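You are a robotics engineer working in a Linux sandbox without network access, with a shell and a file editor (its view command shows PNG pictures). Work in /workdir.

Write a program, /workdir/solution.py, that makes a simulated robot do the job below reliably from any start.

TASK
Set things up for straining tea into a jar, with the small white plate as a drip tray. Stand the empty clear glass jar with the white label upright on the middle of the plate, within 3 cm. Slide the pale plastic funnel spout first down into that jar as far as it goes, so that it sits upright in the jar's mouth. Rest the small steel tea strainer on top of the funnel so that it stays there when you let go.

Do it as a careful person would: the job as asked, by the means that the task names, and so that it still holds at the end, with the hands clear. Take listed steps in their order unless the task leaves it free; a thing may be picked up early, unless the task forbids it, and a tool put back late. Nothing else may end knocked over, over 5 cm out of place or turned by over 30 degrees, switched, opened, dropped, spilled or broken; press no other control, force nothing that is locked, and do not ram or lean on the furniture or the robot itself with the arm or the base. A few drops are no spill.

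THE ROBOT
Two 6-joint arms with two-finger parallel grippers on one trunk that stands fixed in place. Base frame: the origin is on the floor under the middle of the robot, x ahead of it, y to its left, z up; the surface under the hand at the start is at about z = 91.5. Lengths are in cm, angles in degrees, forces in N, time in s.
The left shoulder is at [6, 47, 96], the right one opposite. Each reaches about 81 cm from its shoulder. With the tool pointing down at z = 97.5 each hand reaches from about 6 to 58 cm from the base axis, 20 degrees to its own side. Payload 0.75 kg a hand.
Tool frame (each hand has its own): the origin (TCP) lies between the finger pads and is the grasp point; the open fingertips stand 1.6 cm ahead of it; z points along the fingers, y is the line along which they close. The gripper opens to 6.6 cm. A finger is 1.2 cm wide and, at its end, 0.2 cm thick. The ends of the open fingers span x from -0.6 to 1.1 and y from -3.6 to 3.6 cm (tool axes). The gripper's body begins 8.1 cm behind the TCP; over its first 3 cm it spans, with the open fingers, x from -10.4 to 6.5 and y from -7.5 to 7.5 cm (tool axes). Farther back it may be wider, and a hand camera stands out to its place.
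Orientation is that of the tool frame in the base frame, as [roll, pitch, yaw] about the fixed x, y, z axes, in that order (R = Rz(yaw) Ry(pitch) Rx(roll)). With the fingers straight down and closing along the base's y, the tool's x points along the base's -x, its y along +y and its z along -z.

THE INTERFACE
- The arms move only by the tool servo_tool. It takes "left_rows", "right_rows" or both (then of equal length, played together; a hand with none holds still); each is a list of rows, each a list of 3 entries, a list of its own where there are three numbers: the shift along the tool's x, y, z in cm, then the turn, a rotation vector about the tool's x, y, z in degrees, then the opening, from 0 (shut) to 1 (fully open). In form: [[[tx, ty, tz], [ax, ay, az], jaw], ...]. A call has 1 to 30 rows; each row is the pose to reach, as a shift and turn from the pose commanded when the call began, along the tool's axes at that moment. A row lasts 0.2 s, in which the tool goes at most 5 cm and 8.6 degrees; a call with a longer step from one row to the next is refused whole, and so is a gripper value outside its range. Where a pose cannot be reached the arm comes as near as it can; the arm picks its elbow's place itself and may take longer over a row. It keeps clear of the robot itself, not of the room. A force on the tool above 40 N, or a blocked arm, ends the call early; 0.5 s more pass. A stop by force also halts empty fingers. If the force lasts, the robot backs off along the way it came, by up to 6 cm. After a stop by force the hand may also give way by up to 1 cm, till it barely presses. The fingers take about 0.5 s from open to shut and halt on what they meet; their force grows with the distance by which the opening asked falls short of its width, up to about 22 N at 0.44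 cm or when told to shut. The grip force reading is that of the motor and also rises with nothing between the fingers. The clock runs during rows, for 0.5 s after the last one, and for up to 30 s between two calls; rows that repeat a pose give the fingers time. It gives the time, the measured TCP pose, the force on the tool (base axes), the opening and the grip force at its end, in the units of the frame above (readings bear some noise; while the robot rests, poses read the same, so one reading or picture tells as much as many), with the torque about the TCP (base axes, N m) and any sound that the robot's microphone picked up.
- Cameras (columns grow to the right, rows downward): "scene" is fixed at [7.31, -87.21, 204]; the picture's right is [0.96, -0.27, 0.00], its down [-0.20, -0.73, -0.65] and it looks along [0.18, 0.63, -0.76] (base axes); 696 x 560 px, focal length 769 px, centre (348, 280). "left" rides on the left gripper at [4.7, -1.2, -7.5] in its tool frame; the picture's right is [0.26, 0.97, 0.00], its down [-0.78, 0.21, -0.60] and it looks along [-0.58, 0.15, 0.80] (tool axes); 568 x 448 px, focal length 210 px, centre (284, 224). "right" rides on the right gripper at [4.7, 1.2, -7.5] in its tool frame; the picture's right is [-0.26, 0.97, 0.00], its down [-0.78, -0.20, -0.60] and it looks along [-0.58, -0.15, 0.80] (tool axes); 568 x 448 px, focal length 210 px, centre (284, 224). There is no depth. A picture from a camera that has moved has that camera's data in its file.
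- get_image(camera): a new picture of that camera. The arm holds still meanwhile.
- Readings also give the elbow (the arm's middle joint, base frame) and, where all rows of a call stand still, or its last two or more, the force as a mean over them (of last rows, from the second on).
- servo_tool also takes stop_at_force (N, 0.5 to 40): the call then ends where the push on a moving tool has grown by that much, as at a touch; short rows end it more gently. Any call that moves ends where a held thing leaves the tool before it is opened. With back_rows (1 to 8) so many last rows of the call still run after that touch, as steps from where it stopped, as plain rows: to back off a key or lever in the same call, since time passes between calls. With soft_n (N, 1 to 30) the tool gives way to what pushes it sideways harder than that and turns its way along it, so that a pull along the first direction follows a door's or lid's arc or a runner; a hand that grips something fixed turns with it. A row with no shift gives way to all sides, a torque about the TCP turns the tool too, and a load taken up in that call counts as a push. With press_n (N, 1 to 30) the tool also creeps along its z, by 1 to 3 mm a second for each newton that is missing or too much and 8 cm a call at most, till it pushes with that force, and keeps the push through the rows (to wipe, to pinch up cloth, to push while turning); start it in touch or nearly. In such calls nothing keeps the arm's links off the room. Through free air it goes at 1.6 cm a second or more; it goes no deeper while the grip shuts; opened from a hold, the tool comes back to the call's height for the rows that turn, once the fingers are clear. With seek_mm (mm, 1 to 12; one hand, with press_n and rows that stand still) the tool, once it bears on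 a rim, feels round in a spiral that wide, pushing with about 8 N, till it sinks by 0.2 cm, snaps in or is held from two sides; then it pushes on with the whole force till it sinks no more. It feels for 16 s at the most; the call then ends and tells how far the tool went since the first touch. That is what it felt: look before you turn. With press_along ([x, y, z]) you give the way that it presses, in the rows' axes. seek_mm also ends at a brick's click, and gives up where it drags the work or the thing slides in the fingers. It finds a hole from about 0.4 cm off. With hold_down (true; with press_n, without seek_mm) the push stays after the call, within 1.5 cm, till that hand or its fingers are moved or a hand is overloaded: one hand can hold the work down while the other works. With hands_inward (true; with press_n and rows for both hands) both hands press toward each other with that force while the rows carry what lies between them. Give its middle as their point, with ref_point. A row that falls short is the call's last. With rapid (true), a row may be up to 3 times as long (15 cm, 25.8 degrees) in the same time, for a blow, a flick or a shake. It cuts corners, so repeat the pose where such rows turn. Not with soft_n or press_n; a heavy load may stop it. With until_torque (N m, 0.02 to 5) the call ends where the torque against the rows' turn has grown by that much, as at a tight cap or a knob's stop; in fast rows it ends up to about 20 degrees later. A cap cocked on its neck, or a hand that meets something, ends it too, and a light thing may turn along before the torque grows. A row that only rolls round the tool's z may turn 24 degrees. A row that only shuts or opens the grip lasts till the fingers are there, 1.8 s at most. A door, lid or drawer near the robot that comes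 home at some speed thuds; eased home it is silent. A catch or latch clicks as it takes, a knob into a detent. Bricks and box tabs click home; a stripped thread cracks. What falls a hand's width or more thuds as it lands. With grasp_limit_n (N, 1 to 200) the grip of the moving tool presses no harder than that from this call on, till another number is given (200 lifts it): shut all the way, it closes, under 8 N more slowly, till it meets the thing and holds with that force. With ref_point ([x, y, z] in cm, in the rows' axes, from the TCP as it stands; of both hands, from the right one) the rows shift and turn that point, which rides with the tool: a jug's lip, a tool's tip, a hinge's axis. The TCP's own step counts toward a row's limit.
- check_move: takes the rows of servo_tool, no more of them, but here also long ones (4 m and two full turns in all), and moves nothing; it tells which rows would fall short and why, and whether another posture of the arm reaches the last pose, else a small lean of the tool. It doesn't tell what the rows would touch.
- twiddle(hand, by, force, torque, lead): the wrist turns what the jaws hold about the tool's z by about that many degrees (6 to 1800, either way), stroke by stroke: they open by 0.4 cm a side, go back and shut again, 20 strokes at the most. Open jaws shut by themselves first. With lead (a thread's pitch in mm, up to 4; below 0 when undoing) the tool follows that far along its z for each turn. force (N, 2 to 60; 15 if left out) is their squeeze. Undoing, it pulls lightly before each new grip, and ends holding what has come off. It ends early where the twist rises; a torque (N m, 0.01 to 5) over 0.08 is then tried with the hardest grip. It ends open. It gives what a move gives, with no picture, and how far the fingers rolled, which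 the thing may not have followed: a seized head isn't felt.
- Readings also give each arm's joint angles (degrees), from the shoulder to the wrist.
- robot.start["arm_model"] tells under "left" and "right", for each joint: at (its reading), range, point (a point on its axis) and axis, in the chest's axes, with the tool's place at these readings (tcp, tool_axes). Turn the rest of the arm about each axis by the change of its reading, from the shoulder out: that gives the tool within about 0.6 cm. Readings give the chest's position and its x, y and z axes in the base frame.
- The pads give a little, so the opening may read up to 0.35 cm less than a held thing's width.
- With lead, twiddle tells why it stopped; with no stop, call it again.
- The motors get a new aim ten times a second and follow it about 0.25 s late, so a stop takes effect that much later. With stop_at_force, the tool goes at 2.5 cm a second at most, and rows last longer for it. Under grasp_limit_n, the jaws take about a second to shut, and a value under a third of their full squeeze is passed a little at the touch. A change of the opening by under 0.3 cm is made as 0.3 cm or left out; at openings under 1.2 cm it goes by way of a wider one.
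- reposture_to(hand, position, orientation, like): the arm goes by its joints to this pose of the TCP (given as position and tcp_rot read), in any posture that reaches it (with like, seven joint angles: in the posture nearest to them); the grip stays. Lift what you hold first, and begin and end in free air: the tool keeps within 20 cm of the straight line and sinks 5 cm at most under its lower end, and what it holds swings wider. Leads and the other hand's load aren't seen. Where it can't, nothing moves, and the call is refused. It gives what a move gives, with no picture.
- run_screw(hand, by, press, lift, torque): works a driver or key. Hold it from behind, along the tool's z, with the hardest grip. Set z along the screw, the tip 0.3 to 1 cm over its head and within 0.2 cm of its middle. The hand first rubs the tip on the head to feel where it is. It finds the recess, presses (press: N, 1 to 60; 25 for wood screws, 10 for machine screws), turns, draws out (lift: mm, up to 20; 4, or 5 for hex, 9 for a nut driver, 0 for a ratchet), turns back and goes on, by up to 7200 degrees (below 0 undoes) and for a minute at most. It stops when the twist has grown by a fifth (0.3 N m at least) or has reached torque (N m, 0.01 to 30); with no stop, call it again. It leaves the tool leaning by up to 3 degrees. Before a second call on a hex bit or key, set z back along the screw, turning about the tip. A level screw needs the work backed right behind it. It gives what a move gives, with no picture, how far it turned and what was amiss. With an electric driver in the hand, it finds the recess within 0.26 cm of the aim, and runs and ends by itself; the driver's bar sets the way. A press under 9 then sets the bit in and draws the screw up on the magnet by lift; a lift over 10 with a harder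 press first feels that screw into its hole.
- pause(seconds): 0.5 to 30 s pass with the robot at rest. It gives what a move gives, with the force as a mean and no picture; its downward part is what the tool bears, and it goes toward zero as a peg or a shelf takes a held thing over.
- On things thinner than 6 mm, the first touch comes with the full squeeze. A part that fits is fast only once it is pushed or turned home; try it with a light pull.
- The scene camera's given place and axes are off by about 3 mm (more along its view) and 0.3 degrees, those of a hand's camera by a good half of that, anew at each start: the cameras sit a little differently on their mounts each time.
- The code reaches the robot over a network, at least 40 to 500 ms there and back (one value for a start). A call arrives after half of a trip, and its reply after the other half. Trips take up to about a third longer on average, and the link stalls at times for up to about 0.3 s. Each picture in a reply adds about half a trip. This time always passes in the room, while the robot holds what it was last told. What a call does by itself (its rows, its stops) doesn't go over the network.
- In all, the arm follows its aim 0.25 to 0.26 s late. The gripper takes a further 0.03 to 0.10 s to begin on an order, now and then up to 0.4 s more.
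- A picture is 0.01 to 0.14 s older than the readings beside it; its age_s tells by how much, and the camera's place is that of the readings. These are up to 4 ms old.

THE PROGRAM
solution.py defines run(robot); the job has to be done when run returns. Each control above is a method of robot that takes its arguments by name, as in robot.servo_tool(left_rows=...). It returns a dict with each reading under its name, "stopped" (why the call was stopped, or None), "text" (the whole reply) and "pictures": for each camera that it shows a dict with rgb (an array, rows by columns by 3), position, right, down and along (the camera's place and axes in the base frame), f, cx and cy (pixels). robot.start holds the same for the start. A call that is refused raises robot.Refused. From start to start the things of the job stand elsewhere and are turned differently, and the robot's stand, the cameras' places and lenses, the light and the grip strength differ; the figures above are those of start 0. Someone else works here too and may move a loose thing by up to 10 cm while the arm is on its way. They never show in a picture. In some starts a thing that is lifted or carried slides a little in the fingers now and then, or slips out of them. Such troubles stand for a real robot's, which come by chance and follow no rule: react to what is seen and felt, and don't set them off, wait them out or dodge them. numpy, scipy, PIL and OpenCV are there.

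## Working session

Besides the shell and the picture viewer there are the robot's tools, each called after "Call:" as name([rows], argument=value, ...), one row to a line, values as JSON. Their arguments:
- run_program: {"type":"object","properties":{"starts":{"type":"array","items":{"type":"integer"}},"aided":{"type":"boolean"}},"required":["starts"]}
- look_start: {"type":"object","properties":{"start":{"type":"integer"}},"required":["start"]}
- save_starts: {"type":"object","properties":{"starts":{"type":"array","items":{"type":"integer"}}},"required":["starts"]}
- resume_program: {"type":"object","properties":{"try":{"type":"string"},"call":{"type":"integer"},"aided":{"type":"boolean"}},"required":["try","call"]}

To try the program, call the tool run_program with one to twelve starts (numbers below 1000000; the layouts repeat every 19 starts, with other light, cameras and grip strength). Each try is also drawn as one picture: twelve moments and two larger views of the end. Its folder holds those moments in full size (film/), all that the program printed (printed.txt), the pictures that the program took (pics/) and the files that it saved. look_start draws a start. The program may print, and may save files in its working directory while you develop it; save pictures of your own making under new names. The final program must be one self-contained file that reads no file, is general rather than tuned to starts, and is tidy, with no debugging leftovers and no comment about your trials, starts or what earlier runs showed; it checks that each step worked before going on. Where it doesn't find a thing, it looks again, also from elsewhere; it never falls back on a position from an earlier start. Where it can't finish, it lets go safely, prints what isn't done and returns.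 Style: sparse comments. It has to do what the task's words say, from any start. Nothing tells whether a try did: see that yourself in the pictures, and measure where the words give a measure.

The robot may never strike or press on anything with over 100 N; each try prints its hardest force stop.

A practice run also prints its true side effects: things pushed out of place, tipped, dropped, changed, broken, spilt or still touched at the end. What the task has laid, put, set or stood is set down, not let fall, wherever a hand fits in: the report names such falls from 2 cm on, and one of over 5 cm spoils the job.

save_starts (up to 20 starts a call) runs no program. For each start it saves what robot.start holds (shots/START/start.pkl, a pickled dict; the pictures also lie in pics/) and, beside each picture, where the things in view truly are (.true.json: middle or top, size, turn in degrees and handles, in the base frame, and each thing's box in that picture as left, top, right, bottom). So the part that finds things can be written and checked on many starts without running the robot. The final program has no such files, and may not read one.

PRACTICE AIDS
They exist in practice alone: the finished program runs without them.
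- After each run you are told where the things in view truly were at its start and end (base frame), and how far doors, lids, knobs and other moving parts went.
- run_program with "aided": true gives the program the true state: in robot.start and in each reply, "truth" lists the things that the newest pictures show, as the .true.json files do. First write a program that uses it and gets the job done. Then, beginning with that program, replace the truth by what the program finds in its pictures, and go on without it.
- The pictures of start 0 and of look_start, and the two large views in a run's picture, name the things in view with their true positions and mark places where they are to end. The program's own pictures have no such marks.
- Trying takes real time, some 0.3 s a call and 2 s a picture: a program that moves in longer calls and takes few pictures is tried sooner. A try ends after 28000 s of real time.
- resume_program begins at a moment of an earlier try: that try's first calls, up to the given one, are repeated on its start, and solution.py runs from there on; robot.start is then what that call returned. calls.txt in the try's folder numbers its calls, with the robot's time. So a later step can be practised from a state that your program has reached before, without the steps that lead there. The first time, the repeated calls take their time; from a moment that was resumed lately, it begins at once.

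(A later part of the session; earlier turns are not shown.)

```bash
cd /workdir; cat src/f_job.py
```

```text
class Mishap(Exception):
    """A step went wrong and may be tried again."""


class Hold:
    """A thing in a hand. The grip is the tool's pose in the thing's frame."""

    def __init__(self, arm, thing, lift):
        self.arm, self.thing, self.lift, self.trail = arm, thing, lift, []
        self.origin, self.taken_at = thing.pose, arm.tool
        self.note()

    def note(self):
        self.grip = inverse(self.thing.pose) @ self.arm.tool

    def carry(self):
        self.thing.pose = self.arm.tool @ inverse(self.grip)

    @property
    def firm(self):
        return self.arm.opening > self.thing.widths[0]


class Eyes:
    """Takes pictures, all in the scene camera's frame, and finds things in them."""

    def __init__(self, robot, arms, plate):
        self.robot, self.arms, self.plate = robot, arms, plate
        self.reference = grain(self.scene())[0]

    def scene(self):
        view = View(self.robot.get_image(camera="scene")["pictures"]["scene"])
        for arm in self.arms:
            view.hide_balls(arm.bulk())
        return view

    def hand(self, arm):
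        view = View(self.robot.get_image(camera=arm.side)["pictures"][arm.side], arm.read[:3, 3], arm.error)
        view.hide_fingers(arm.side, arm.opening)
        view.sure = locate_camera(view, self.reference, arm.doubt) >= 16
        if view.sure:
            arm.error, arm.checked = view.change, arm.read
        view.correct(arm.error)
        return view

    def hover(self, thing, frames, rest):
        """How far the thing would float over the counter or the plate, for each pose."""
        marks = np.c_[thing.shape.rings[::3, :3], np.ones(len(thing.shape.rings[::3]))].T
        x, y, z = np.moveaxis(frames[:, :3] @ marks, 1, 0)
        if thing is not self.plate and self.plate.pose is not None:
            z = z - np.interp(np.hypot(x - self.plate.pose[0, 3], y - self.plate.pose[1, 3]), (6, 10, 10.1), (PLATE_FLOOR, 2, 0))
        return z.min(axis=1) - (rest[2] @ marks).min()

    def search(self, thing, views, reach, least=0.4):
        """Looks for the thing within reach of where it was. True if one place stands out."""
        fallen = thing is not self.plate and thing.upset
        near, found = np.array([40, 0]) if thing.pose is None else thing.pose[:2, 3], []
        for rest, headings in thing.rests if fallen else thing.rests[:1]:
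            frames = scatter(rest, headings, near, reach)
            frames[:, 2, 3] -= np.concatenate([self.hover(thing, part, rest) for part in np.array_split(frames, 40)])
            for frame, score in peaks(thing.shape, views, frames, (7, 7, 10, 0.5, 0.5, 0.5) if fallen else thing.doubt):
                oddness = [abs(self.hover(thing, frame[None], rest)[0]) / 0.6, np.linalg.norm(swing(frame[2, :3], rest[2, :3])) / 18]
                found.append((frame, score / (1 + (np.maximum(oddness, 1) ** 2 - 1).sum() / 3)))
        if thing.pose is not None:
            freedom = (10, 10, 10, 1, 1, 1) if thing.lost else np.maximum(thing.freedom, (2, 2, 0, 0, 0, 0.3))
            frame, score = refine(thing.shape, views, thing.pose, freedom, hold=0.005)
            found.append((frame, score * (1 if thing.lost else 1.15)))
        best, score = max(found, key=lambda one: one[1])
        middle = np.r_[thing.shape.middle, 1]
        rival = max([other for frame, other in found if np.linalg.norm((frame - best) @ middle) > 5], default=0)
        if score < least or score < 1.3 * rival:
            return False
        thing.found(best)
        return True

    def follow(self, thing, views, freedom, least):
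        """Corrects the thing's pose by a little. False if the views do not show it there."""
        frame, score = refine(thing.shape, views, thing.pose, freedom, hold=0.004)
        if score >= least:
            thing.pose = frame
        return score >= least

    def in_hand(self, hold, views, freedom):
        """Finds how a held thing lies, which may have slid or swung between the fingers."""
        hold.carry()
        thing, about, rng = hold.thing, hold.grip[:3, 3], np.random.default_rng(0)
        frame, score = refine(thing.shape, views, thing.pose, freedom, about=about, hold=0.004)
        swings = np.c_[rng.uniform(-180, 180, (3000, 1)) * hold.arm.tool[:3, 1], rng.normal(0, 0.4, (3000, 3))]
        tries = spread(thing.pose, swings, about)
        start = tries[np.argmax(thing.shape.score(views, tries, 0.2, 2))]
        swung, better = refine(thing.shape, views, start, (6, 6, 6, 0.5, 0.5, 0.5), about=about, hold=0.004)
        hangs = COUNTER - 1.5 < thing.lowest(swung) < thing.lowest(thing.pose) + 1
        if hangs and better > max(1.2 * score + 0.08, 0.18):
            frame, score = swung, better
        if score > 0.1:
            thing.pose = frame
            hold.note()
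        return score > 0.1


class Job:
    def __init__(self, robot):
        self.robot = robot
        self.arms = self.left, self.right = Arm(robot, "left"), Arm(robot, "right")
        self.things = self.plate, self.jar, self.funnel, self.strainer = Plate(), Jar(), Funnel(), Strainer()
        self.tumbler, self.front, self.back = Tumbler(), 31.0, 52.0
        self.hold, self.eyes, self.tried, self.way_out = None, None, [], -UP

    def other(self, arm):
        return self.left if arm is self.right else self.right

    def across(self, arm, tool):
        """Whether the hand is then on the other arm's side of the plate."""
        return (self.plate.pose - tool)[1, 3] * np.sign(arm.shoulder[1]) > 6

    def room(self, balls, but=None):
        """Clearance from the counter, the things, and whatever stands behind them."""
        x, _, z, radius = balls.T
        gaps = [(z - radius - COUNTER).min(), (np.maximum(self.back - x, z - COUNTER - 22) - radius).min()]
        known = [thing for thing in (*self.things, self.tumbler) if thing is not but and thing.pose is not None]
        return min(gaps + [thing.room(balls) for thing in known])

    def move(self, arm, *goals, **options):
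        if arm.slack(goals[-1]) < -2:
            raise Mishap(f"the {arm.side} arm cannot reach that far")
        done = arm.go(*goals, **options)
        if self.hold:
            self.hold.arm.sense(arm.reply)
            self.hold.carry()
            if not self.hold.firm:
                raise Mishap(f"the {self.hold.thing.name} slipped")
        if arm.reply["stopped"]:
            raise Mishap(arm.reply["stopped"].split(";")[0])
        if not done and np.linalg.norm((arm.tool - goals[-1])[:3, 3]) > 1.5:
            raise Mishap(f"the {arm.side} arm fell short")

    def travel(self, arm, goal, speed=3.5, within=None):
        """Goes to the goal by the lowest path that is clear and within reach."""
        def room(tool):
            if self.hold and self.hold.arm is arm:
                return self.room(np.vstack([arm.balls(tool), self.hold.thing.balls(tool @ inverse(self.hold.grip))]), self.hold.thing)
            return self.room(arm.balls(tool))

        def raised(tool, level):
            tool = shifted(tool, UP * max(level - tool[2, 3], 0))
            for _ in range(8):
                if arm.slack(tool) < 0.5 and np.linalg.norm(arm.to_wrist(tool)) > 40:
                    tool = shifted(tool, -heading(bearing(arm.to_wrist(tool))))
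            return tool

        def merit(route):
            path = [tool for start, end in zip([arm.tool] + route, route) for tool in arm.between(start, end, 2)]
            return min(min(map(room, path)) - needed, 2 * min(map(arm.slack, path)), 0)

        if not within and alike(arm.tool, goal, 1.5):
            return
        needed = min(2.5, room(arm.tool) - 0.3, room(goal) - 0.3)
        top, line = max(arm.tool[2, 3], goal[2, 3]), arm.between(arm.tool, goal, 2)
        corners = arm.tool, line[len(line) // 3], line[2 * len(line) // 3], goal
        routes = [[goal]] + [[raised(tool, top + extra) for tool in corners] + [goal] for extra in (0, 3, 6, 10, 14)]
        self.move(arm, *max(routes, key=merit), speed=speed, within=within)

    def park(self, arm):
        side = np.sign(arm.shoulder[1])
        self.travel(arm, pose([18, 60 * side, 110], tool_rot(50 * side)), speed=4.5)

    def watch(self, arm, place, around=0, lean=5, far=19, avoid=()):
        """Points the open hand, and so its camera, at a place. It keeps clear of the other hand at the poses to avoid."""
        def merit(option):
            cost, tool = option
            gaps = [1 + clearance(arm.balls(tool), self.other(arm).balls(there)) for there in avoid]
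            return min(arm.slack(tool), 1) + min(self.room(arm.balls(tool)), 3, *gaps) - cost

        towards = bearing(place - arm.shoulder) + around
        options = [(0.02 * more + 0.01 * back, backed(pose(place, tool_rot(towards, lean + more)), far + back))
                   for more, back in product(range(0, 50, 5), (0, 4, 8, 14))]
        self.travel(arm, max(options, key=merit)[1])

    def watch_stack(self, arm, height=7, avoid=()):
        self.watch(arm, np.r_[self.plate.pose[:2, 3], COUNTER + height], lean=47 - height, far=22, avoid=avoid)

    def survey(self, things):
        """Looks over the whole counter with all cameras, and again from elsewhere for what is missing."""
        for around, far in ((15, 19), (-20, 26)):
            views, middle = [], np.array([36, 0, COUNTER + 6]) if self.plate.pose is None else apply(self.plate.pose, [0, 0, 6])
            for arm in self.arms:
                self.park(self.other(arm))
                side = np.sign(arm.shoulder[1])
                for x, y in ((-7, 29), (-2, 18), (-5, 6)):
                    self.watch(arm, middle + [x, y * side, 0], around * side, 10, far)
                    views.append(self.eyes.hand(arm))
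            self.park(self.right)
            views = [view for view in views if view.sure] + [self.eyes.scene()]
            things = [thing for thing in things if not self.eyes.search(thing, views, 99)]
            if not things:
                return
        raise Mishap(f"the {things[0].name} is nowhere to be seen")

    def find(self, thing):
        """Looks for the thing near where it was, then everywhere."""
        place, views = apply(thing.pose, thing.shape.middle), []
        if thing.lost:
            place[2] = COUNTER + 5
        arm = min(self.arms, key=lambda arm: np.linalg.norm(place - arm.shoulder))
        self.park(self.other(arm))
        for around in (-30, 25):
            self.watch(arm, place, around)
            views.append(self.eyes.hand(arm))
            if (len(views) > 1 or not thing.upset) and self.eyes.search(thing, views + [self.eyes.scene()], 16, least=0.5):
                return
        thing.lost = True
        self.survey([thing])

    def best_way(self, arm, thing, target, grip, start):
        """The merit and the poses of the best way to the thing's place, for a hand that starts at this pose."""
        def merit(cost, poses):
            turning = np.linalg.norm(turn_of(poses[0][:3, :3] @ grip[:3, :3] @ start[:3, :3].T))
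            return min(2, *(arm.slack(frame @ grip) for frame in poses)) - cost - 0.005 * turning

        options = [(merit(cost, poses), poses) for cost, poses in thing.ways(target.top, arm)
                   if arm.slack(poses[-1] @ grip) > -0.5 and (poses[-1] @ grip)[2, 2] < -0.4]
        return max(options, key=lambda option: option[0], default=(-9, None))

    def best_grip(self, thing, target):
        """The merit, the arm and the grip that serve best both to take the thing and to put it in its place.

        The strainer may also be taken just to be laid down better.
        """
        options = []
        for arm, (cost, grip) in product(self.arms, thing.grips()):
            tool, near = thing.pose @ grip, thing.over(grip, 4)
            slack = min(*map(arm.slack, (tool, near, shifted(tool, UP * thing.lift(target.top)))), 2)
            room = min(self.room(arm.balls(each, thing.jaw)[2:], thing) for each in (tool, near))
            if slack > 0 and room > 0:
                options.append((slack + min(room, 2) - cost - 0.5 * sum(alike(tool, old, 1) for old in self.tried), arm, grip))
        best = -np.inf, None, None
        for merit, arm, grip in sorted(options, key=lambda option: -option[0]):
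            if merit + 2 > best[0]:
                onward, way = self.best_way(arm, thing, target, grip, thing.pose @ grip)
                if (way or thing is self.strainer) and merit + onward > best[0]:
                    best = merit + onward, arm, grip
        return best

    def confirm(self, arm, thing, grip):
        """Checks from close by that the thing is still there, and makes its pose fit this hand's view."""
        was, view = thing.pose, self.eyes.hand(arm)
        self.eyes.search(thing, [view, self.eyes.scene()], 12, least=0.25)
        moved = np.linalg.norm((thing.pose - was) @ grip[:, 3]) > 1.5
        if moved or not self.eyes.follow(thing, [view], thing.freedom * [0, 0, 0, 1, 1, 1], 0.08):
            raise Mishap(f"the {thing.name} is not where it was")

    def take(self, thing, target):
        _, arm, grip = self.best_grip(thing, target)
        if arm is None:
            raise Mishap(f"the {thing.name} is out of reach")
        self.tried.append(thing.pose @ grip)
        self.park(self.other(arm))
        self.travel(arm, arm.short_of(thing.over(grip, 4), 5))
        self.confirm(arm, thing, grip)
        arm.jaw, self.way_out = thing.jaw, thing.way_out(grip)
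        for _ in range(3):
            self.move(arm, thing.over(grip, 4.2), speed=2, within=0.3)
            self.confirm(arm, thing, grip)
            if np.linalg.norm((arm.tool - thing.over(grip, 4.2))[:3, 3]) < 0.8:
                break
        goal = thing.pose @ grip
        self.move(arm, thing.over(grip, 3.2), goal, speed=1, touching=True)
        if np.linalg.norm((arm.tool - goal)[:3, 3]) > 1.2:
            raise Mishap(f"the fingers met the {thing.name} too soon")
        arm.base = arm.read
        self.move(arm, goal, speed=1, within=0.25)
        if arm.push > arm.FRICTION:
            self.move(arm, shifted(arm.tool, UP * arm.push / 30), speed=1)
        arm.grip(0)
        if arm.reply["stopped"] or not thing.widths[0] < arm.opening < thing.widths[1]:
            raise Mishap(f"the fingers missed the {thing.name}")
        self.hold = Hold(arm, thing, thing.lift(target.top))

    def lift(self):
        """Raises the held thing, and by more if it sags in the fingers."""
        hold, arm, missing = self.hold, self.hold.arm, self.hold.lift
        for _ in range(2):
            if missing > 0.8:
                self.move(arm, shifted(arm.tool, UP * missing), speed=1.2, within=0.6)
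                self.eyes.in_hand(hold, [self.eyes.hand(arm)], (5, 5, 5, 0.3, 0.3, 0.3))
                missing = min(hold.thing.lowest(hold.origin) + hold.lift - hold.thing.lowest(hold.thing.pose), 3)

    def check_hold(self):
        """Looks at the held thing with all cameras, and gives their views."""
        hold = self.hold
        own = self.eyes.hand(hold.arm)
        seen = self.eyes.in_hand(hold, [own], (5, 5, 5, 0.3, 0.3, 0.3))
        views = [own] + [view for view in (self.eyes.hand(self.other(hold.arm)), self.eyes.scene()) if view.sure]
        if not self.eyes.in_hand(hold, views, (2, 2, 2, 0.5, 0.5, 0.3)) and not seen:
            raise Mishap(f"the {hold.thing.name} cannot be made out in the fingers")
        return views

    def way_to(self, target):
        hold = self.hold
        way = self.best_way(hold.arm, hold.thing, target, hold.grip, hold.arm.tool)[1]
        if way is None:
            raise Mishap(f"the {hold.thing.name} needs a new grip")
        return way

    def come_over(self, target):
        """Brings the held thing to the start of its way. False if it or the target has moved meanwhile."""
        was, goal = target.pose, self.way_to(target)[0]
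        self.travel(self.hold.arm, goal @ self.hold.grip, speed=1.3, within=0.3)
        views = self.check_hold()
        if not self.eyes.follow(target, views, target.freedom, 0.25) and not self.eyes.search(target, views, 14):
            raise Mishap(f"the {target.name} is not where it was")
        return apart(target.pose, was) < 1.5 and self.hold.thing.shape.gap(self.hold.thing.pose, goal) < 2

    def enter(self, target):
        """Follows the way up to its last stage. False if the thing has shifted in the fingers."""
        hold, way = self.hold, self.way_to(target)[:-1]
        if len(way) == 1:
            return True
        hold.trail = [frame @ hold.grip for frame in way]
        self.move(hold.arm, *hold.trail, speed=0.9, within=0.25)
        self.eyes.follow(target, self.check_hold(), target.freedom, 0.25)
        return hold.thing.shape.gap(hold.thing.pose, way[-1]) < 3.3

    def back_out(self):
        hold = self.hold
        above, hold.trail = [tool for tool in hold.trail if tool[2, 3] > hold.arm.tool[2, 3] + 0.5], []
        if above:
            self.move(hold.arm, *above[::-1], speed=0.9)

    def put(self, target):
        """Takes the held thing to its place on the target, checking at each stage, and lets go."""
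        hold, arm = self.hold, self.hold.arm
        tools = [frame @ hold.grip for frame in self.way_to(target)]
        if self.across(arm, arm.tool):
            self.travel(arm, tools[0], speed=1.3)
        self.watch_stack(self.other(arm), 12 if target is self.funnel else 7, tools)
        for _ in range(5):
            if self.come_over(target) and self.enter(target):
                break
            self.back_out()
        else:
            raise Mishap(f"the {hold.thing.name} does not come over the {target.name}")
        near, down = (frame @ hold.grip for frame in self.way_to(target)[-2:])
        self.move(arm, near, down, speed=0.5, touching=True)
        if hold.thing is not self.jar and (arm.tool - down)[2, 3] > 0.2:
            arm.base = arm.read
            self.move(arm, down, speed=0.5)
        hold.thing.laid += 1
        self.release(arm)

    def release(self, arm):
        arm.grip(self.hold.thing.jaw if self.hold else max(arm.jaw, 0.5))
        self.hold = None
        arm.go(arm.short_of(arm.tool @ pose(4.5 * self.way_out), 1), speed=1.2)
        arm.jaw = 1

    def way_back(self, hold):
        """The tool's poses that set the held thing down again; the strainer so that one arm or the other can go on with it."""
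        def merit(option):
            thing.pose, tools = option
            balls = thing.balls(shifted(thing.pose, UP * 1.5))
            room = min(self.room(balls, thing), balls[:, 0].min() - self.front)
            prospect = np.clip(self.best_grip(thing, self.funnel)[0], -2, 3)
            return 3 * min(0.5, *map(hold.arm.slack, tools)) + min(room, 1) + 0.2 * prospect - 0.02 * apart(thing.pose, thing.home)

        thing = hold.thing
        if thing is not self.strainer:
            return [shifted(hold.origin @ hold.grip, UP * z) for z in (hold.lift, 0)]
        tools = max(thing.ways_down(hold.grip, (thing.home, hold.origin)), key=merit)[1]
        hold.carry()
        return [shifted(tools[0], UP * 2), *tools]

    def put_back(self, hold):
        for over, *down in (self.way_back(hold), [shifted(hold.taken_at, UP * hold.lift), hold.taken_at]):
            if hold.firm and min(map(hold.arm.slack, down)) > -1:
                with suppress(Mishap):
                    self.back_out()
                    if self.across(hold.arm, over):
                        self.park(self.other(hold.arm))
                    self.travel(hold.arm, over, speed=1.3, within=0.3)
                    self.move(hold.arm, *down, speed=0.6, touching=True)
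                    return

    def let_go(self):
        """Frees the fingers without dropping anything."""
        if self.hold:
            if self.hold.firm:
                self.put_back(self.hold)
            self.hold.thing.lost = True
        for arm in self.arms:
            if arm.jaw < 1:
                self.release(arm)

    def steps(self):
        """Each a thing, what it goes on, whether it is there, and the words for it if not."""
        def on(thing, target, off, height, margin):
            known = all(each.pose is not None and not each.lost for each in (thing, target))
            return known and apart(thing.pose, target.pose) < off and abs((thing.pose - target.pose)[2, 3] - height) < margin

        standing = on(self.jar, self.plate, 2.4, PLATE_FLOOR, 1.5) and tilt(self.jar.pose) < 9
        seated = on(self.funnel, self.jar, 1.5, JAR_HEIGHT + FUNNEL_SEAT, 1.2)
        resting = on(self.strainer, self.funnel, 2.5, 0, 2) and tilt(self.strainer.pose) < 25
        straight = seated and tilt(self.funnel.pose) < np.clip(3 + 1.5 * (self.funnel.laid + self.strainer.laid), 6, 10)
        return [(self.jar, self.plate, standing, "the jar does not stand on the middle of the plate"),
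                (self.funnel, self.jar, straight or seated and resting, "the funnel does not sit upright in the jar"),
                (self.strainer, self.funnel, resting and straight, "the strainer does not rest on the upright funnel")]

    def progress(self):
        """The number of steps that are done, in their order."""
        return [*(done for _, _, done, _ in self.steps()), False].index(False)

    def review(self):
        """Looks at the stack from both sides, and elsewhere for whatever is missing."""
        if self.progress():
            for arm in sorted(self.arms, key=lambda arm: not self.across(arm, arm.tool)):
                self.watch_stack(arm)
            views = [view for view in (*map(self.eyes.hand, self.arms), self.eyes.scene()) if view.sure]
            for thing in self.things[:self.progress() + 1]:
                thing.lost = not self.eyes.follow(thing, views, np.maximum(thing.doubt, (3, 3, 0, 0.4, 0.4, 0.3)), 0.25)
        for thing in self.things:
            if thing.lost:
                self.find(thing)

    def advance(self):
        """Does the first step that is not done."""
        step = self.progress()
        thing, target, _, _ = self.steps()[step]
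        self.find(thing)
        if self.progress() == step:
            if any(done for _, _, done, _ in self.steps()[step + 1:]):
                raise Mishap(f"the {thing.name} cannot be moved under its load")
            self.take(thing, target)
            self.lift()
            self.put(target)

    def work(self):
        for arm in self.arms:
            self.park(arm)
        self.eyes = Eyes(self.robot, self.arms, self.plate)
        self.eyes.search(self.plate, [self.eyes.scene()], 99, least=0.25)
        self.survey(self.things)
        self.tumbler.pose = pose(np.r_[self.funnel.pose[:2, 3], COUNTER])
        self.front, self.back = self.plate.pose[0, 3] - 10, max(thing.pose[0, 3] for thing in self.things) + 11
        troubles = []
        for _ in range(24):
            try:
                self.review()
                if self.progress() == 3:
                    return
                self.advance()
            except Mishap as mishap:
                troubles.append(str(mishap))
                if troubles.count(str(mishap)) > 6:
                    raise
                print(f"Trying again: {mishap}.")
                self.let_go()


def run(robot):
    job = Job(robot)
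    try:
        job.work()
    except (Mishap, robot.Refused) as trouble:
        print(f"Stopping: {trouble}.")
    with suppress(Mishap, robot.Refused):
        job.let_go()
        for arm in job.arms:
            job.park(arm)
    for _, _, done, words in job.steps():
        if not done:
            print(f"Not done: {words}.")
```

```bash
cd /workdir; cat src/a_geom.py src/b_arm.py
```

```text
"""Stands the jar on the plate, seats the funnel in the jar and rests the strainer on the funnel. Units: cm and degrees."""

from contextlib import suppress
from itertools import product

import cv2
import numpy as np
from scipy.optimize import least_squares
from scipy.spatial.transform import Rotation

UP = np.array([0.0, 0.0, 1.0])


def unit(v):
    return np.asarray(v, float) / np.linalg.norm(v)


def turn(vec):
    return cv2.Rodrigues(np.radians(np.asarray(vec, float)))[0]


def turn_of(rot):
    return Rotation.from_matrix(rot).as_rotvec(degrees=True)


def heading(deg):
    return np.array([np.cos(np.radians(deg)), np.sin(np.radians(deg)), 0.0])


def bearing(v):
    return np.degrees(np.arctan2(v[1], v[0]))


def wrap(deg, period=360):
    return (deg + period / 2) % period - period / 2


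def swing(a, b):
    """Smallest rotation vector that takes direction a to b."""
    axis = np.cross(a, b)
    size = np.linalg.norm(axis)
    return axis / max(size, 1e-9) * np.degrees(np.arctan2(size, np.dot(a, b)))


def pose(place=(0, 0, 0), rot=np.eye(3)):
    out = np.eye(4)
    out[:3, :3], out[:3, 3] = rot, place
    return out


def inverse(frame):
    return pose(-frame[:3, :3].T @ frame[:3, 3], frame[:3, :3].T)


def apply(frame, points):
    return np.asarray(points, float) @ frame[:3, :3].T + frame[:3, 3]


def shifted(frame, by):
    return pose(frame[:3, 3] + by, frame[:3, :3])


def backed(tool, by):
    return shifted(tool, -by * tool[:3, 2])


def tilt(frame):
    return np.linalg.norm(swing(frame[:3, 2], UP))


def apart(frame, other):
    """Distance between two poses, seen from above."""
    return np.linalg.norm((frame - other)[:2, 3])


def alike(frame, other, within):
    return np.abs((frame - other) * [15, 15, 15, 1]).max() < within


def clearance(balls, others):
    return (np.linalg.norm(balls[:, None, :3] - others[:, :3], axis=2) - balls[:, 3:] - others[:, 3]).min()


def tool_rot(towards, lean=0.0, spin=0.0):
    """Fingers down, then leaning towards a bearing, then spun about themselves."""
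    return turn([0, 0, towards]) @ turn([0, 180 - lean, 0]) @ turn([0, 0, spin])


class Arm:
    """One arm. Poses are true ones: the error of its readings, found by its camera, is allowed for."""

    FRICTION, FRICTION_LAG = 18, np.array([0.15, 0.75, 0.55, 0.1, 0.25, 0.1])
    ERROR = np.array([3, 3, 3, 0.6, 0.6, 0.6])
    FINGER = [(0.1, 1.1, 0.5), (0.9, -1.7, 1.2), (2, -5.5, 2.4)]
    BODY = [(0, 0, -11.5, 4), (0, 0, -17, 4), (0, 5, -10.5, 2.8), (0, -5, -10.5, 2.8),
            (5, 0, -10, 3), (-5, 0, -11.5, 3), (-10, 0, -12, 3.2)]

    def __init__(self, robot, side):
        self.robot, self.side = robot, side
        model = robot.start["arm_model"][side]
        points = np.array(model["point"])
        self.shoulder = points[1] + robot.start["chest position"]
        self.upper = np.linalg.norm(points[3] - points[1])
        self.fore = np.linalg.norm(points[5] - points[3])
        self.hand = np.linalg.norm(model["tcp"] - points[5])
        self.jaw, self.error, self.lag, self.checked = 1.0, np.zeros(6), np.zeros(6), np.eye(4)
        self.take(robot.start)

    def take(self, reply):
        rot = Rotation.from_euler("xyz", reply[self.side + "_tcp_rot"], degrees=True)
        self.read = pose(reply[self.side + "_position"], rot.as_matrix())
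        self.base, self.reply = self.read, reply
        self.sense(reply)

    def sense(self, reply):
        self.opening, self.push = reply[self.side + "_opening"], reply[self.side + "_ft_force"][2]

    @property
    def tool(self):
        return nudged(self.read, self.error, self.read[:3, 3])

    @property
    def doubt(self):
        """How far the error may have changed since the camera last found it."""
        step = inverse(self.checked) @ self.read
        return self.ERROR * min(1, 0.15 + np.linalg.norm(step[:3, 3]) / 40 + np.linalg.norm(turn_of(step[:3, :3])) / 130)

    def as_read(self, tool):
        return nudged(tool, -self.error, tool[:3, 3])

    def to_wrist(self, tool):
        return tool[:3, 3] - self.hand * tool[:3, 2] - self.shoulder

    def joints(self, tool):
        to_wrist = self.to_wrist(tool)
        span = min(np.linalg.norm(to_wrist), self.upper + self.fore - 0.01)
        rise = np.degrees(np.arctan2(np.hypot(*to_wrist[:2]), to_wrist[2]))
        upper = rise - np.degrees(np.arccos((span ** 2 + self.upper ** 2 - self.fore ** 2) / (2 * span * self.upper)))
        fore = rise + np.degrees(np.arccos((span ** 2 + self.fore ** 2 - self.upper ** 2) / (2 * span * self.fore)))
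        local = turn([0, -fore, 0]) @ turn([0, 0, -bearing(to_wrist)]) @ tool[:3, :3]
        bend = np.degrees(np.arccos(np.clip(local[2, 2], -1, 1)))
        return np.array([bearing(to_wrist), upper, fore - upper, bearing(local[:, 2]), bend, bearing(local[2] * [-1, 1, 0])])

    def links(self, joints):
        """The elbow's and the wrist's place, and the tool's pose."""
        rot = turn(UP * joints[0]) @ turn([0, joints[1], 0])
        elbow = self.shoulder + self.upper * rot[:, 2]
        rot = rot @ turn([0, joints[2], 0])
        wrist = elbow + self.fore * rot[:, 2]
        rot = rot @ turn(UP * joints[3]) @ turn([0, joints[4], 0]) @ turn(UP * joints[5])
        return elbow, wrist, pose(wrist + self.hand * rot[:, 2], rot)

    def balls(self, tool, jaw=None):
        """Balls that fill the hand at this pose, the fingertips first: place and radius."""
        half = 3.3 * (jaw or self.jaw)
        fingers = [(0, side * (half + out), z, radius) for out, z, radius in self.FINGER for side in (1, -1)]
        local = np.array(fingers + self.BODY)
        return np.c_[apply(tool, local[:, :3]), local[:, 3]]

    def bulk(self):
        """Balls that fill the whole arm as it stands."""
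        elbow, wrist, _ = self.links(self.joints(self.read))
        along = np.vstack([np.linspace(self.shoulder, elbow, 8), np.linspace(elbow, wrist, 8)])
        return np.vstack([self.balls(self.tool), np.c_[along, np.full(len(along), 4.0)]])

    def slack(self, tool):
        """How far a pose is from the nearest limit, roughly in cm; below zero it is out of reach."""
        tool = self.as_read(tool)
        _, _, elbow, roll, bend, spin = self.joints(tool)
        spare = self.upper + self.fore - 0.8 - np.linalg.norm(self.to_wrist(tool))
        return min(spare, min(135 - elbow, 124 - bend, bend - 18, 171 - abs(spin), 120 - abs(roll)) / 4)

    def short_of(self, tool, back):
        """A pose behind this one, leaning towards the shoulder as far as the wrist needs."""
        axis = heading(bearing(self.to_wrist(tool)) - 90)
        options = [backed(pose(tool[:3, 3], turn(axis * lean) @ tool[:3, :3]), back) for lean in range(0, 30, 3)]
        return max(options, key=lambda option: min(self.slack(option), 1.2))

    def between(self, start, goal, speed):
        """Poses along a straight line, turning about the vertical the way that the wrist allows."""
        change = goal[:3, :3] @ start[:3, :3].T
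        tip = swing(change.T @ UP, UP)
        yaw = turn_of(change @ turn(tip).T)[2]
        shift = goal[:3, 3] - start[:3, 3]
        options = []
        for angle in (yaw, yaw - np.copysign(360, yaw)):
            count = int(max(np.linalg.norm(shift) / speed, (abs(angle) + np.linalg.norm(tip)) / min(3 * speed, 6))) + 1
            path = [pose(start[:3, 3] + shift * t, turn(UP * angle * t) @ turn(tip * t) @ start[:3, :3])
                    for t in np.arange(1, count + 1) / count]
            jump = np.abs(np.diff([self.joints(self.as_read(p))[5] for p in [start] + path])).max()
            if jump < 90:
                return path
            options.append((jump, path))
        return min(options, key=lambda option: option[0])[1]

    def play(self, path, touching=False, **options):
        """Follows the poses, leading each joint by what friction holds it back."""
        begin = last = self.joints(self.base)
        base, lag, aims = self.base, self.lag, []
        for tool in self.between(nudged(base, self.error, base[:3, 3]), path[0], 4.6) + path[1:]:
            tool = self.as_read(tool)
            now = self.joints(tool)
            lag = np.clip(lag + np.clip(3 * wrap(now - last), -0.8, 0.8), -self.FRICTION_LAG, self.FRICTION_LAG)
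            aims.append(self.links(now + lag - self.lag)[2] @ inverse(self.links(now)[2]) @ tool)
            last = now
        for first in range(0, len(aims), 30):
            steps = [inverse(base) @ aim for aim in aims[first:first + 30]]
            rows = [[s[:3, 3].tolist(), turn_of(s[:3, :3]).tolist(), float(self.jaw)] for s in steps]
            self.take(self.robot.servo_tool(**{self.side + "_rows": rows}, **options))
            if self.reply["stopped"] or "out of reach" in self.reply["text"]:
                self.lag = np.zeros(6)
                return False
            base = base @ steps[-1]
        if touching:
            self.base = tool
        end = self.joints(self.base)
        stuck = np.abs(wrap(end - begin)) < 0.3
        self.lag = np.clip(lag + stuck * wrap(last - end), -self.FRICTION_LAG, self.FRICTION_LAG)
        return True

    def go(self, *goals, speed=3.0, within=None, **options):
        path, last = [], self.tool
        for goal in goals:
            path += self.between(last, goal, speed)
            last = goal
        done, before = self.play(path + [last], **options), np.inf
        while done and within and self.push < self.FRICTION and within < (miss := np.linalg.norm((self.tool - last)[:3, 3])) < 0.8 * before:
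            done, before = self.play(self.between(self.tool, last, min(speed, 1.0)) + [last], **options), miss
        return done

    def grip(self, jaw, **options):
        self.jaw = jaw
        return self.play([self.tool] * 3, **options)
```

```bash
cd /workdir; cat src/c_view.py src/d_shape.py
```

```text
COUNTER = 91.0
# Outlines of the fingers in the left hand's picture, shut and open, for a focal length of 210 px.
FINGERS = np.array([
    [[[-99, 180], [140, 183], [205, 188], [288, 170], [252, 320], [230, 460], [-99, 460]],
     [[660, 300], [470, 256], [385, 243], [288, 177], [282, 370], [298, 460], [660, 460]]],
    [[[-99, 152], [60, 160], [130, 160], [219, 157], [125, 350], [35, 460], [-99, 460]],
     [[660, 280], [560, 274], [460, 258], [345, 189], [382, 395], [428, 460], [660, 460]]]]) - [284, 224]


class View:
    """A picture with its camera's pose."""

    def __init__(self, picture, pivot=None, change=np.zeros(6)):
        self.rgb = np.asarray(picture["rgb"])
        axes = np.array([picture["right"], picture["down"], picture["along"]]).T
        self.read = pose(picture["position"], Rotation.from_matrix(axes).as_matrix())
        self.pivot = self.read[:3, 3] if pivot is None else pivot
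        self.correct(change)
        self.f, self.centre = picture["f"], np.array([picture["cx"], picture["cy"]]) - 0.5
        self.log = np.log(self.rgb.astype(np.float32) + 6)
        self.grey = self.log.mean(axis=2)
        self.free, self.maps, self.sure = np.ones(self.grey.shape, np.float32), {}, True

    def correct(self, change):
        self.change, self.frame = change, nudged(self.read, change, self.pivot)

    def hide_fingers(self, side, opening):
        outlines = FINGERS[0] + (FINGERS[1] - FINGERS[0]) * opening / 6.6
        outlines = list((outlines * [1 if side == "left" else -1, 1] * self.f / 210 + self.centre).astype(np.int32))
        for outline in outlines:
            cv2.fillPoly(self.free, [outline], 0)
        cv2.polylines(self.free, outlines, True, 0, 14)

    def hide_balls(self, balls):
        depths = (balls[:, :3] - self.frame[:3, 3]) @ self.frame[:3, 2]
        for pixel, radius, depth in zip(self.pixels(balls[:, :3]), balls[:, 3], depths):
            if depth > 2 * radius:
                cv2.circle(self.free, (int(pixel[0]), int(pixel[1])), int(radius * self.f / depth), 0, -1)

    def pixels(self, points):
        local = (points - self.frame[:3, 3]) @ self.frame[:3, :3]
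        return local[..., :2] / np.maximum(local[..., 2:], 0.05) * self.f + self.centre

    def ground(self, pixels, change):
        """Where the pixels would lie on the counter with this correction of the pose."""
        frame = nudged(self.read, change, self.pivot)
        rays = np.c_[(pixels - self.centre) / self.f, np.ones(len(pixels))] @ frame[:3, :3].T
        return frame[:3, 3] + rays * (frame[2, 3] - COUNTER) / np.maximum(-rays[:, 2:], 0.05)

    def edges(self, colour, level):
        """Per pixel: the doubled direction of any edge, and the direction in which the colour grows."""
        if (colour, level) not in self.maps:
            self.maps = dict(list(self.maps.items())[-2:])
            sigma = 0.7 * 2 ** (level / 2)
            gx, gy = slopes(self.log, 0.8)
            lines = np.dstack([(gx * gx - gy * gy).mean(axis=2), (2 * gx * gy).mean(axis=2)])
            lines *= (self.free / ((gx * gx + gy * gy).mean(axis=2) + 0.02 ** 2))[..., None]
            steps = np.dstack(slopes(self.log @ np.float32(colour), 1.0)) * self.free[..., None]
            steps = blur(steps / np.sqrt(1 + (steps ** 2).sum(axis=2, keepdims=True)), sigma) * 2.5 * np.hypot(sigma, 1)
            steps /= np.sqrt(0.5 + (steps ** 2).sum(axis=2, keepdims=True))
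            lines = blur(lines, sigma) * (1 + (sigma / 1.6) ** 2) ** 0.4
            self.maps[colour, level] = np.dstack([lines, steps, self.free]).astype(np.float32)
        return self.maps[colour, level]

    def plan(self, image, corner, size, step, height=COUNTER):
        """The image as seen from straight above on a level plane: columns along x, rows along y."""
        rot, place = self.frame[:3, :3], self.frame[:3, 3]
        grid = np.array([[step, 0, corner[0]], [0, step, corner[1]], [0, 0, height]]) - np.outer(place, UP)
        lens = np.array([[self.f, 0, self.centre[0]], [0, self.f, self.centre[1]], [0, 0, 1]])
        warp = lens @ rot.T @ grid
        out = cv2.warpPerspective(image, warp, size, flags=cv2.INTER_LINEAR | cv2.WARP_INVERSE_MAP)
        out[np.add.outer(np.arange(size[1]) * warp[2, 1], np.arange(size[0]) * warp[2, 0]) + warp[2, 2] < 1] = 0
        return out


def blur(image, sigma):
    return cv2.GaussianBlur(image, (0, 0), sigma)


def slopes(image, sigma):
    soft = blur(image, sigma)
    return cv2.Scharr(soft, -1, 1, 0) / 32, cv2.Scharr(soft, -1, 0, 1) / 32


MAP_CORNER, MAP_STEP, MAP_SIZE = np.array([10.0, -60.0]), 0.16, (440, 780)


def grain(view):
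    """The fine pattern of the counter from above, and where it was seen."""
    fine = view.plan(view.grey, MAP_CORNER - MAP_STEP / 4, tuple(2 * n for n in MAP_SIZE), MAP_STEP / 2)
    flat = cv2.resize(fine, MAP_SIZE, interpolation=cv2.INTER_AREA)
    detail = blur(flat, 0.9) - blur(flat, 3.5)
    return detail / np.sqrt(blur(detail ** 2, 5) + 2e-5), view.plan(view.free, MAP_CORNER, MAP_SIZE, MAP_STEP) > 0.99


def match_grain(view, reference, reach, half=14, least=0.4):
    """Pairs of a pixel in the view and the point of the counter that it shows."""
    pattern, seen = grain(view)
    seen = cv2.erode(seen.astype(np.uint8), np.ones((2 * half + 1, 2 * half + 1), np.uint8))
    edge, pairs = half + reach, []
    for row in range(edge, MAP_SIZE[1] - edge, 12):
        for col in range(edge, MAP_SIZE[0] - edge, 12):
            point = np.r_[MAP_CORNER + MAP_STEP * np.array([col, row]), COUNTER]
            ray = view.frame[:3, 3] - point
            if not seen[row, col] or ray @ ray / ray[2] > 110:
                continue
            fit = cv2.matchTemplate(reference[row - edge:row + edge + 1, col - edge:col + edge + 1],
                                    pattern[row - half:row + half + 1, col - half:col + half + 1], cv2.TM_CCOEFF_NORMED)
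            _, top, _, (i, j) = cv2.minMaxLoc(fit)
            if top < least or min(i, j) == 0 or max(i, j) == 2 * reach:
                continue
            sides = np.array([[fit[j, i - 1], fit[j, i + 1]], [fit[j - 1, i], fit[j + 1, i]]])
            bow = 2 * top - sides.sum(axis=1)
            if bow.min() > 0.02:
                offset = np.array([i, j]) - reach + (sides[:, 1] - sides[:, 0]) / (2 * bow)
                pairs.append(np.r_[point, point + np.r_[offset * MAP_STEP, 0]])
    pairs = np.array(pairs).reshape(-1, 6)
    return view.pixels(pairs[:, :3]), pairs[:, 3:]


def nudged(frame, change, about):
    """The frame turned about a point by change[:3] and shifted by change[3:]."""
    rot = turn(change[:3])
    return pose(about + rot @ (frame[:3, 3] - about) + change[3:], rot @ frame[:3, :3])


def locate_camera(view, reference, doubt):
    """Corrects a hand view's pose by the counter's pattern. Gives the number of matches that agree."""
    prior = view.change
    for reach, slack in ((34, 0.6), (8, 0.3), (4, 0.2)):
        pixels, points = match_grain(view, reference, reach)
        if len(points) < 6:
            return 0

        def misses(change):
            return (view.ground(pixels, change) - points)[:, :2]

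        now = misses(prior)
        slope = np.stack([(misses(prior + d) - now) / 0.01 for d in np.eye(6) * 0.01], axis=2)
        picks = np.random.default_rng(0).integers(len(points), size=(300, 3))
        rows = slope[picks].reshape(-1, 6, 6) / (slack / 3)
        normal = rows.transpose(0, 2, 1) @ rows + np.diag(doubt ** -2)
        steps = np.linalg.solve(normal, -rows.transpose(0, 2, 1) @ now[picks].reshape(-1, 6, 1) / (slack / 3))[..., 0]
        gaps = np.linalg.norm(now + np.einsum("nij,kj->kni", slope, steps), axis=2)
        best = np.argmax(np.clip(1 - (gaps / slack) ** 2, 0, 1).sum(axis=1) - 0.1 * ((steps / doubt) ** 2).sum(axis=1))
        good = gaps[best] < slack
        view.correct(least_squares(lambda c: np.r_[misses(c)[good].ravel() / slack, (c - prior) / doubt],
                                   prior + steps[best], loss="soft_l1", f_scale=0.7).x)
    return int(good.sum())


def rounded(angle, power):
    """Points of a unit circle (power 2) or rounded square, and their outward normals."""
    way = np.stack([np.cos(angle), np.sin(angle)], axis=-1)
    normal = np.sign(way) * np.abs(way) ** (power - 1)
    size = (np.abs(way) ** power).sum(axis=-1, keepdims=True) ** (1 / power)
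    return way / size, normal / np.linalg.norm(normal, axis=-1, keepdims=True)


class Shape:
    """What a thing shows in a picture: the outline and creases of a turned body, and wires.

    The profile lists radius, height and the strength of the crease there, from the foot up.
    The colour weighs the logarithms of red, green and blue so that the thing stands out by about 1.
    """

    def __init__(self, profile, colour, chance, power=2.0, wires=(), spacing=0.9, clear=False, length=0, core=None):
        profile = np.array(profile, float)
        self.colour, self.chance, self.power, self.clear = colour, chance, float(power), clear
        self.core = core
        self.middle = UP * np.average(profile[:, 1], weights=profile[:, 0] ** 4)
        runs = np.diff(np.vstack([[0, profile[0, 1]], profile[:, :2], [0, profile[-1, 1]]]), axis=0)
        rings, sides = [], []
        for (radius, z, crease), below, above in zip(profile, runs, runs[1:]):
            count = int(2 * np.pi * radius / spacing)
            for point, out in zip(*rounded((np.arange(count) + z) * 2 * np.pi / max(count, 1), power)):
                rings.append([*point * radius, z, -out[1], out[0], 0, *out * below[1], -below[0], *out * above[1], -above[0], crease])
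        for start, run in zip(profile[:-1, :2], runs[1:-1]):
            count = int(np.linalg.norm(run) / spacing + 0.5)
            sides += [[*(start + run * (k + 0.5) / count), run[0] / run[1], side] for k in range(count) for side in (1, -1)]
        for wire in wires:
            for start, run in zip(wire, np.diff(wire, axis=0)):
                count = int(np.linalg.norm(run) / spacing) + 1
                rings += [[*(start + run * (k + 0.5) / count), *run, 0, 0, 0, 0, 0, 0, -1] for k in range(count)]
        self.ends = np.array([[0, 0, profile[0, 1], 1], [-length, 0, profile[-1, 1], 1]])
        self.rings, self.sides = np.float32(rings), np.float32(sides).reshape(-1, 4)

    def gap(self, frames, other):
        """How far the thing's two ends lie apart between poses."""
        return np.linalg.norm((frames - other)[..., :3, :] @ self.ends.T, axis=-2).max(axis=-1)

    def curves(self, eyes, stride=1):
        """For each place of the eye: points, tangents, their weights as lines, and as borders of the colour."""
        rings, sides = self.rings[::stride], self.sides[::stride]
        points, crease = rings[:, :3], rings[:, 12]
        below, above = (np.float32(eyes @ n.T > (n * points).sum(axis=1)) for n in (rings[:, 6:9], rings[:, 9:12]))
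        line = np.maximum(np.abs(above - below), np.abs(crease) * (self.clear | (crease < 0) | (above + below > 0)))
        radius, z, slope, side = sides.T
        grazing = (radius + slope * (eyes[:, 2:] - z)) / np.hypot(eyes[:, :1], eyes[:, 1:2])
        angle = np.arctan2(eyes[:, 1:2], eyes[:, :1]) + side * np.arccos(np.clip(grazing, -1, 1))
        across = rounded(angle, self.power / (self.power - 1))[0]
        across = np.sign(across) * np.abs(across) ** (1 / (self.power - 1))
        ones, there = np.ones_like(angle), np.float32(np.abs(grazing) < 1)
        fixed = np.broadcast_to(rings[:, :6], (len(eyes), len(rings), 6))
        moving = np.dstack([across * radius[:, None], z * ones, across * slope[:, None], ones])
        both = np.concatenate([fixed, moving], axis=1)
        return both[..., :3], both[..., 3:], np.hstack([line, there]), np.hstack([above - below, there * side])

    def support(self, view, frames, sigma, stride=1):
        """How well the view bears out each pose: 0 for chance, about 1 for a clear and whole outline."""
        local = np.float32(inverse(view.frame) @ frames)
        back, origin = local[:, :3, :3].transpose(0, 2, 1), local[:, :3, 3]
        points, tangents, line, border = self.curves(-(back @ origin[..., None])[..., 0], stride)
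        x, y, z = np.moveaxis(points @ back + origin[:, None], 2, 0)
        tx, ty, tz = np.moveaxis(tangents @ back, 2, 0)
        nx, ny = ty * z - y * tz, x * tz - tx * z
        size = np.hypot(nx, ny) + 1e-6
        nx, ny = nx / size, ny / size
        scale = np.float32(view.f) / np.maximum(z, 1e-3)
        distance = np.median(np.linalg.norm(self.middle @ back + origin, axis=1))
        level = int(np.clip(np.round(2 * np.log2(sigma * view.f / distance / 0.7)), 0, 8))
        u, v = np.float32(view.centre)[:, None, None] + [x * scale, y * scale]
        seen = cv2.remap(view.edges(self.colour, level), u, v, cv2.INTER_LINEAR) * (z > 1)[..., None]
        lines = line * (seen[..., 0] * (nx * nx - ny * ny) + seen[..., 1] * 2 * nx * ny)
        borders = border * (seen[..., 2] * nx + seen[..., 3] * ny)
        return (lines + borders - self.chance * line * seen[..., 4]).sum(axis=1) / (line.sum(axis=1) + 1e-6)

    def score(self, views, frames, sigma, stride=1):
        parts = np.array_split(frames, len(frames) // 1000 + 1)
        return np.concatenate([sum(self.support(view, part, sigma, stride) for view in views) for part in parts])


class Cone(Shape):
    """An open cone. Where the eye looks in through its mouth, the outside is hidden and its wire, the throat, shows."""

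    def curves(self, eyes, stride=1):
        points, tangents, line, border = super().curves(eyes, stride)
        first_side, depth, eyes = len(self.rings[::stride]), -points[..., 2:], eyes[:, None]
        at_mouth = points + (eyes - points) * depth / np.maximum(depth + eyes[..., 2:], 1e-3)
        inside = (np.linalg.norm(at_mouth[..., :2], axis=2) < self.rings[:, 0].max() - 0.1) & (eyes[..., 2] > 0) & (depth[..., 0] > 0)
        throat = np.r_[self.rings[::stride, 12] < 0, np.zeros(line.shape[1] - first_side, bool)] & (depth[0, :, 0] > 0)
        shown = (inside == throat) & (line > 0)
        line[:, first_side:] = 1
        return np.where(shown[..., None], points, eyes), tangents, line, border


def hoop(radius, height, power=2.0):
    return np.c_[radius * rounded(np.linspace(0, 2 * np.pi, 17), power)[0], np.full(17, height)]


def mirrored(wire):
    wire = np.array(wire, float)
    return np.vstack([wire, wire[::-1][1:] * [1, -1, 1]])


PLATE = Shape([(9.95, 2.05, -1)], (0.5, 0.5, 0.5), 0.45, spacing=0.7)
JAR = Shape([(3.9, 0, 0.2), (4.15, 0.45, 0), (4.1, 8.9, 0.5), (3.7, 10.1, 0), (3.45, 11.45, 0.7)], (-7.0, 10.0, -7.0), 0.35,
            power=3.3, clear=True, wires=[hoop(3.17, 10.6, 3.3)], spacing=1.0)
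FUNNEL = Cone([(0.35, -13.6, 0), (0.85, -7, 0), (4.55, -1, 0), (4.78, -0.35, 0.7), (4.7, 0, -1)], (-6.0, 0.0, 6.0), 0.4,
              wires=[hoop(0.72, -7)[::2]], spacing=0.6)
STRAINER = Shape([(1.5, -3.55, 0), (2.75, -2.2, 0), (3.35, 0, -1)], (0.0, 0.0, 0.0), 0.3, spacing=0.5, length=14,
                 core=Shape([(3.35, 0, -1)], (0.0, 0.0, 0.0), 0.3, spacing=0.3),
                 wires=[mirrored([(-3.2, 0.95, -0.1), (-5, 0.62, -0.1), (-13.4, 0.8, -0.1), (-14, 0.55, -0.1), (-14.1, 0, -0.1)]),
                        mirrored([(3.25, 0.8, -0.1), (4.5, 0.6, -0.1), (4.75, 0, -0.1)])])


def spread(frames, changes, about):
    """Poses turned about a point of the thing by changes[:, :3] and shifted by changes[:, 3:]."""
    rots = Rotation.from_rotvec(changes[:, :3], degrees=True).as_matrix()
    out = np.array(np.broadcast_to(frames, (len(changes), 4, 4)))
    pivot = out[:, :3, :3] @ about + out[:, :3, 3]
    out[:, :3, :3] = rots @ out[:, :3, :3]
    out[:, :3, 3] = pivot + changes[:, 3:] - out[:, :3, :3] @ about
    return out


def refine(shape, views, frame, freedom, sigmas=(0.4, 0.25, 0.15, 0.08, 0.04), about=None, hold=0.0, count=240):
    """Best pose near the given one. Freedom gives the likely size of each turn and shift."""
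    about = shape.middle if about is None else np.array(about, float)
    rng, freedom = np.random.default_rng(0), np.array(freedom, float)
    mean, cover = np.zeros(6), np.eye(6)
    for sigma in np.repeat(sigmas, 3):
        tries = rng.multivariate_normal(mean, cover, count) * (freedom > 0)
        scores = shape.score(views, spread(frame, tries * freedom, about), sigma) - hold * (tries ** 2).sum(axis=1)
        best = tries[np.argsort(-scores)[:count // 10]]
        cover = 0.25 * cover + 0.9 * (best - mean).T @ (best - mean) / len(best)
        mean = best.mean(axis=0)
    found = spread(frame, mean[None] * freedom, about)
    return found[0], shape.score(views, found, 0.1)[0]


def scatter(rest, headings, near, reach):
    """The resting pose all over the counter within reach of a place, turned to each heading."""
    places = np.mgrid[22:62:0.7, -42:48:0.7].reshape(2, -1).T
    places = places[np.linalg.norm(places - near[:2], axis=1) < reach]
    frames = np.tile([pose(rot=turn(UP * angle)) @ rest for angle in headings], (len(places), 1, 1, 1))
    frames[:, :, :2, 3] += places[:, None]
    return frames.reshape(-1, 4, 4)


def peaks(shape, views, frames, freedom, count=5):
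    """The few most likely poses near any of the given ones, with their scores."""
    rng = np.random.default_rng(0)
    frames = np.repeat(frames[np.argsort(-(shape.core or shape).score(views, frames, 0.3, 3))[:300]], 16, axis=0)
    changes = rng.normal(size=(len(frames), 6)) * freedom
    if shape.core:
        frames, changes = np.tile(frames, (4, 1, 1)), np.tile(changes, (4, 1))
        changes[:, 2] = rng.uniform(-25, 25, len(frames))
    tries = spread(frames, changes, shape.middle)
    frames, found = tries[np.argsort(-shape.score(views, tries, 0.2, 2))], []
    while len(frames) and len(found) < count:
        found.append(refine(shape, views, frames[0], freedom, sigmas=(0.2, 0.1, 0.05), count=150))
        frames = frames[shape.gap(frames, frames[0]) > 2]
    return found
```

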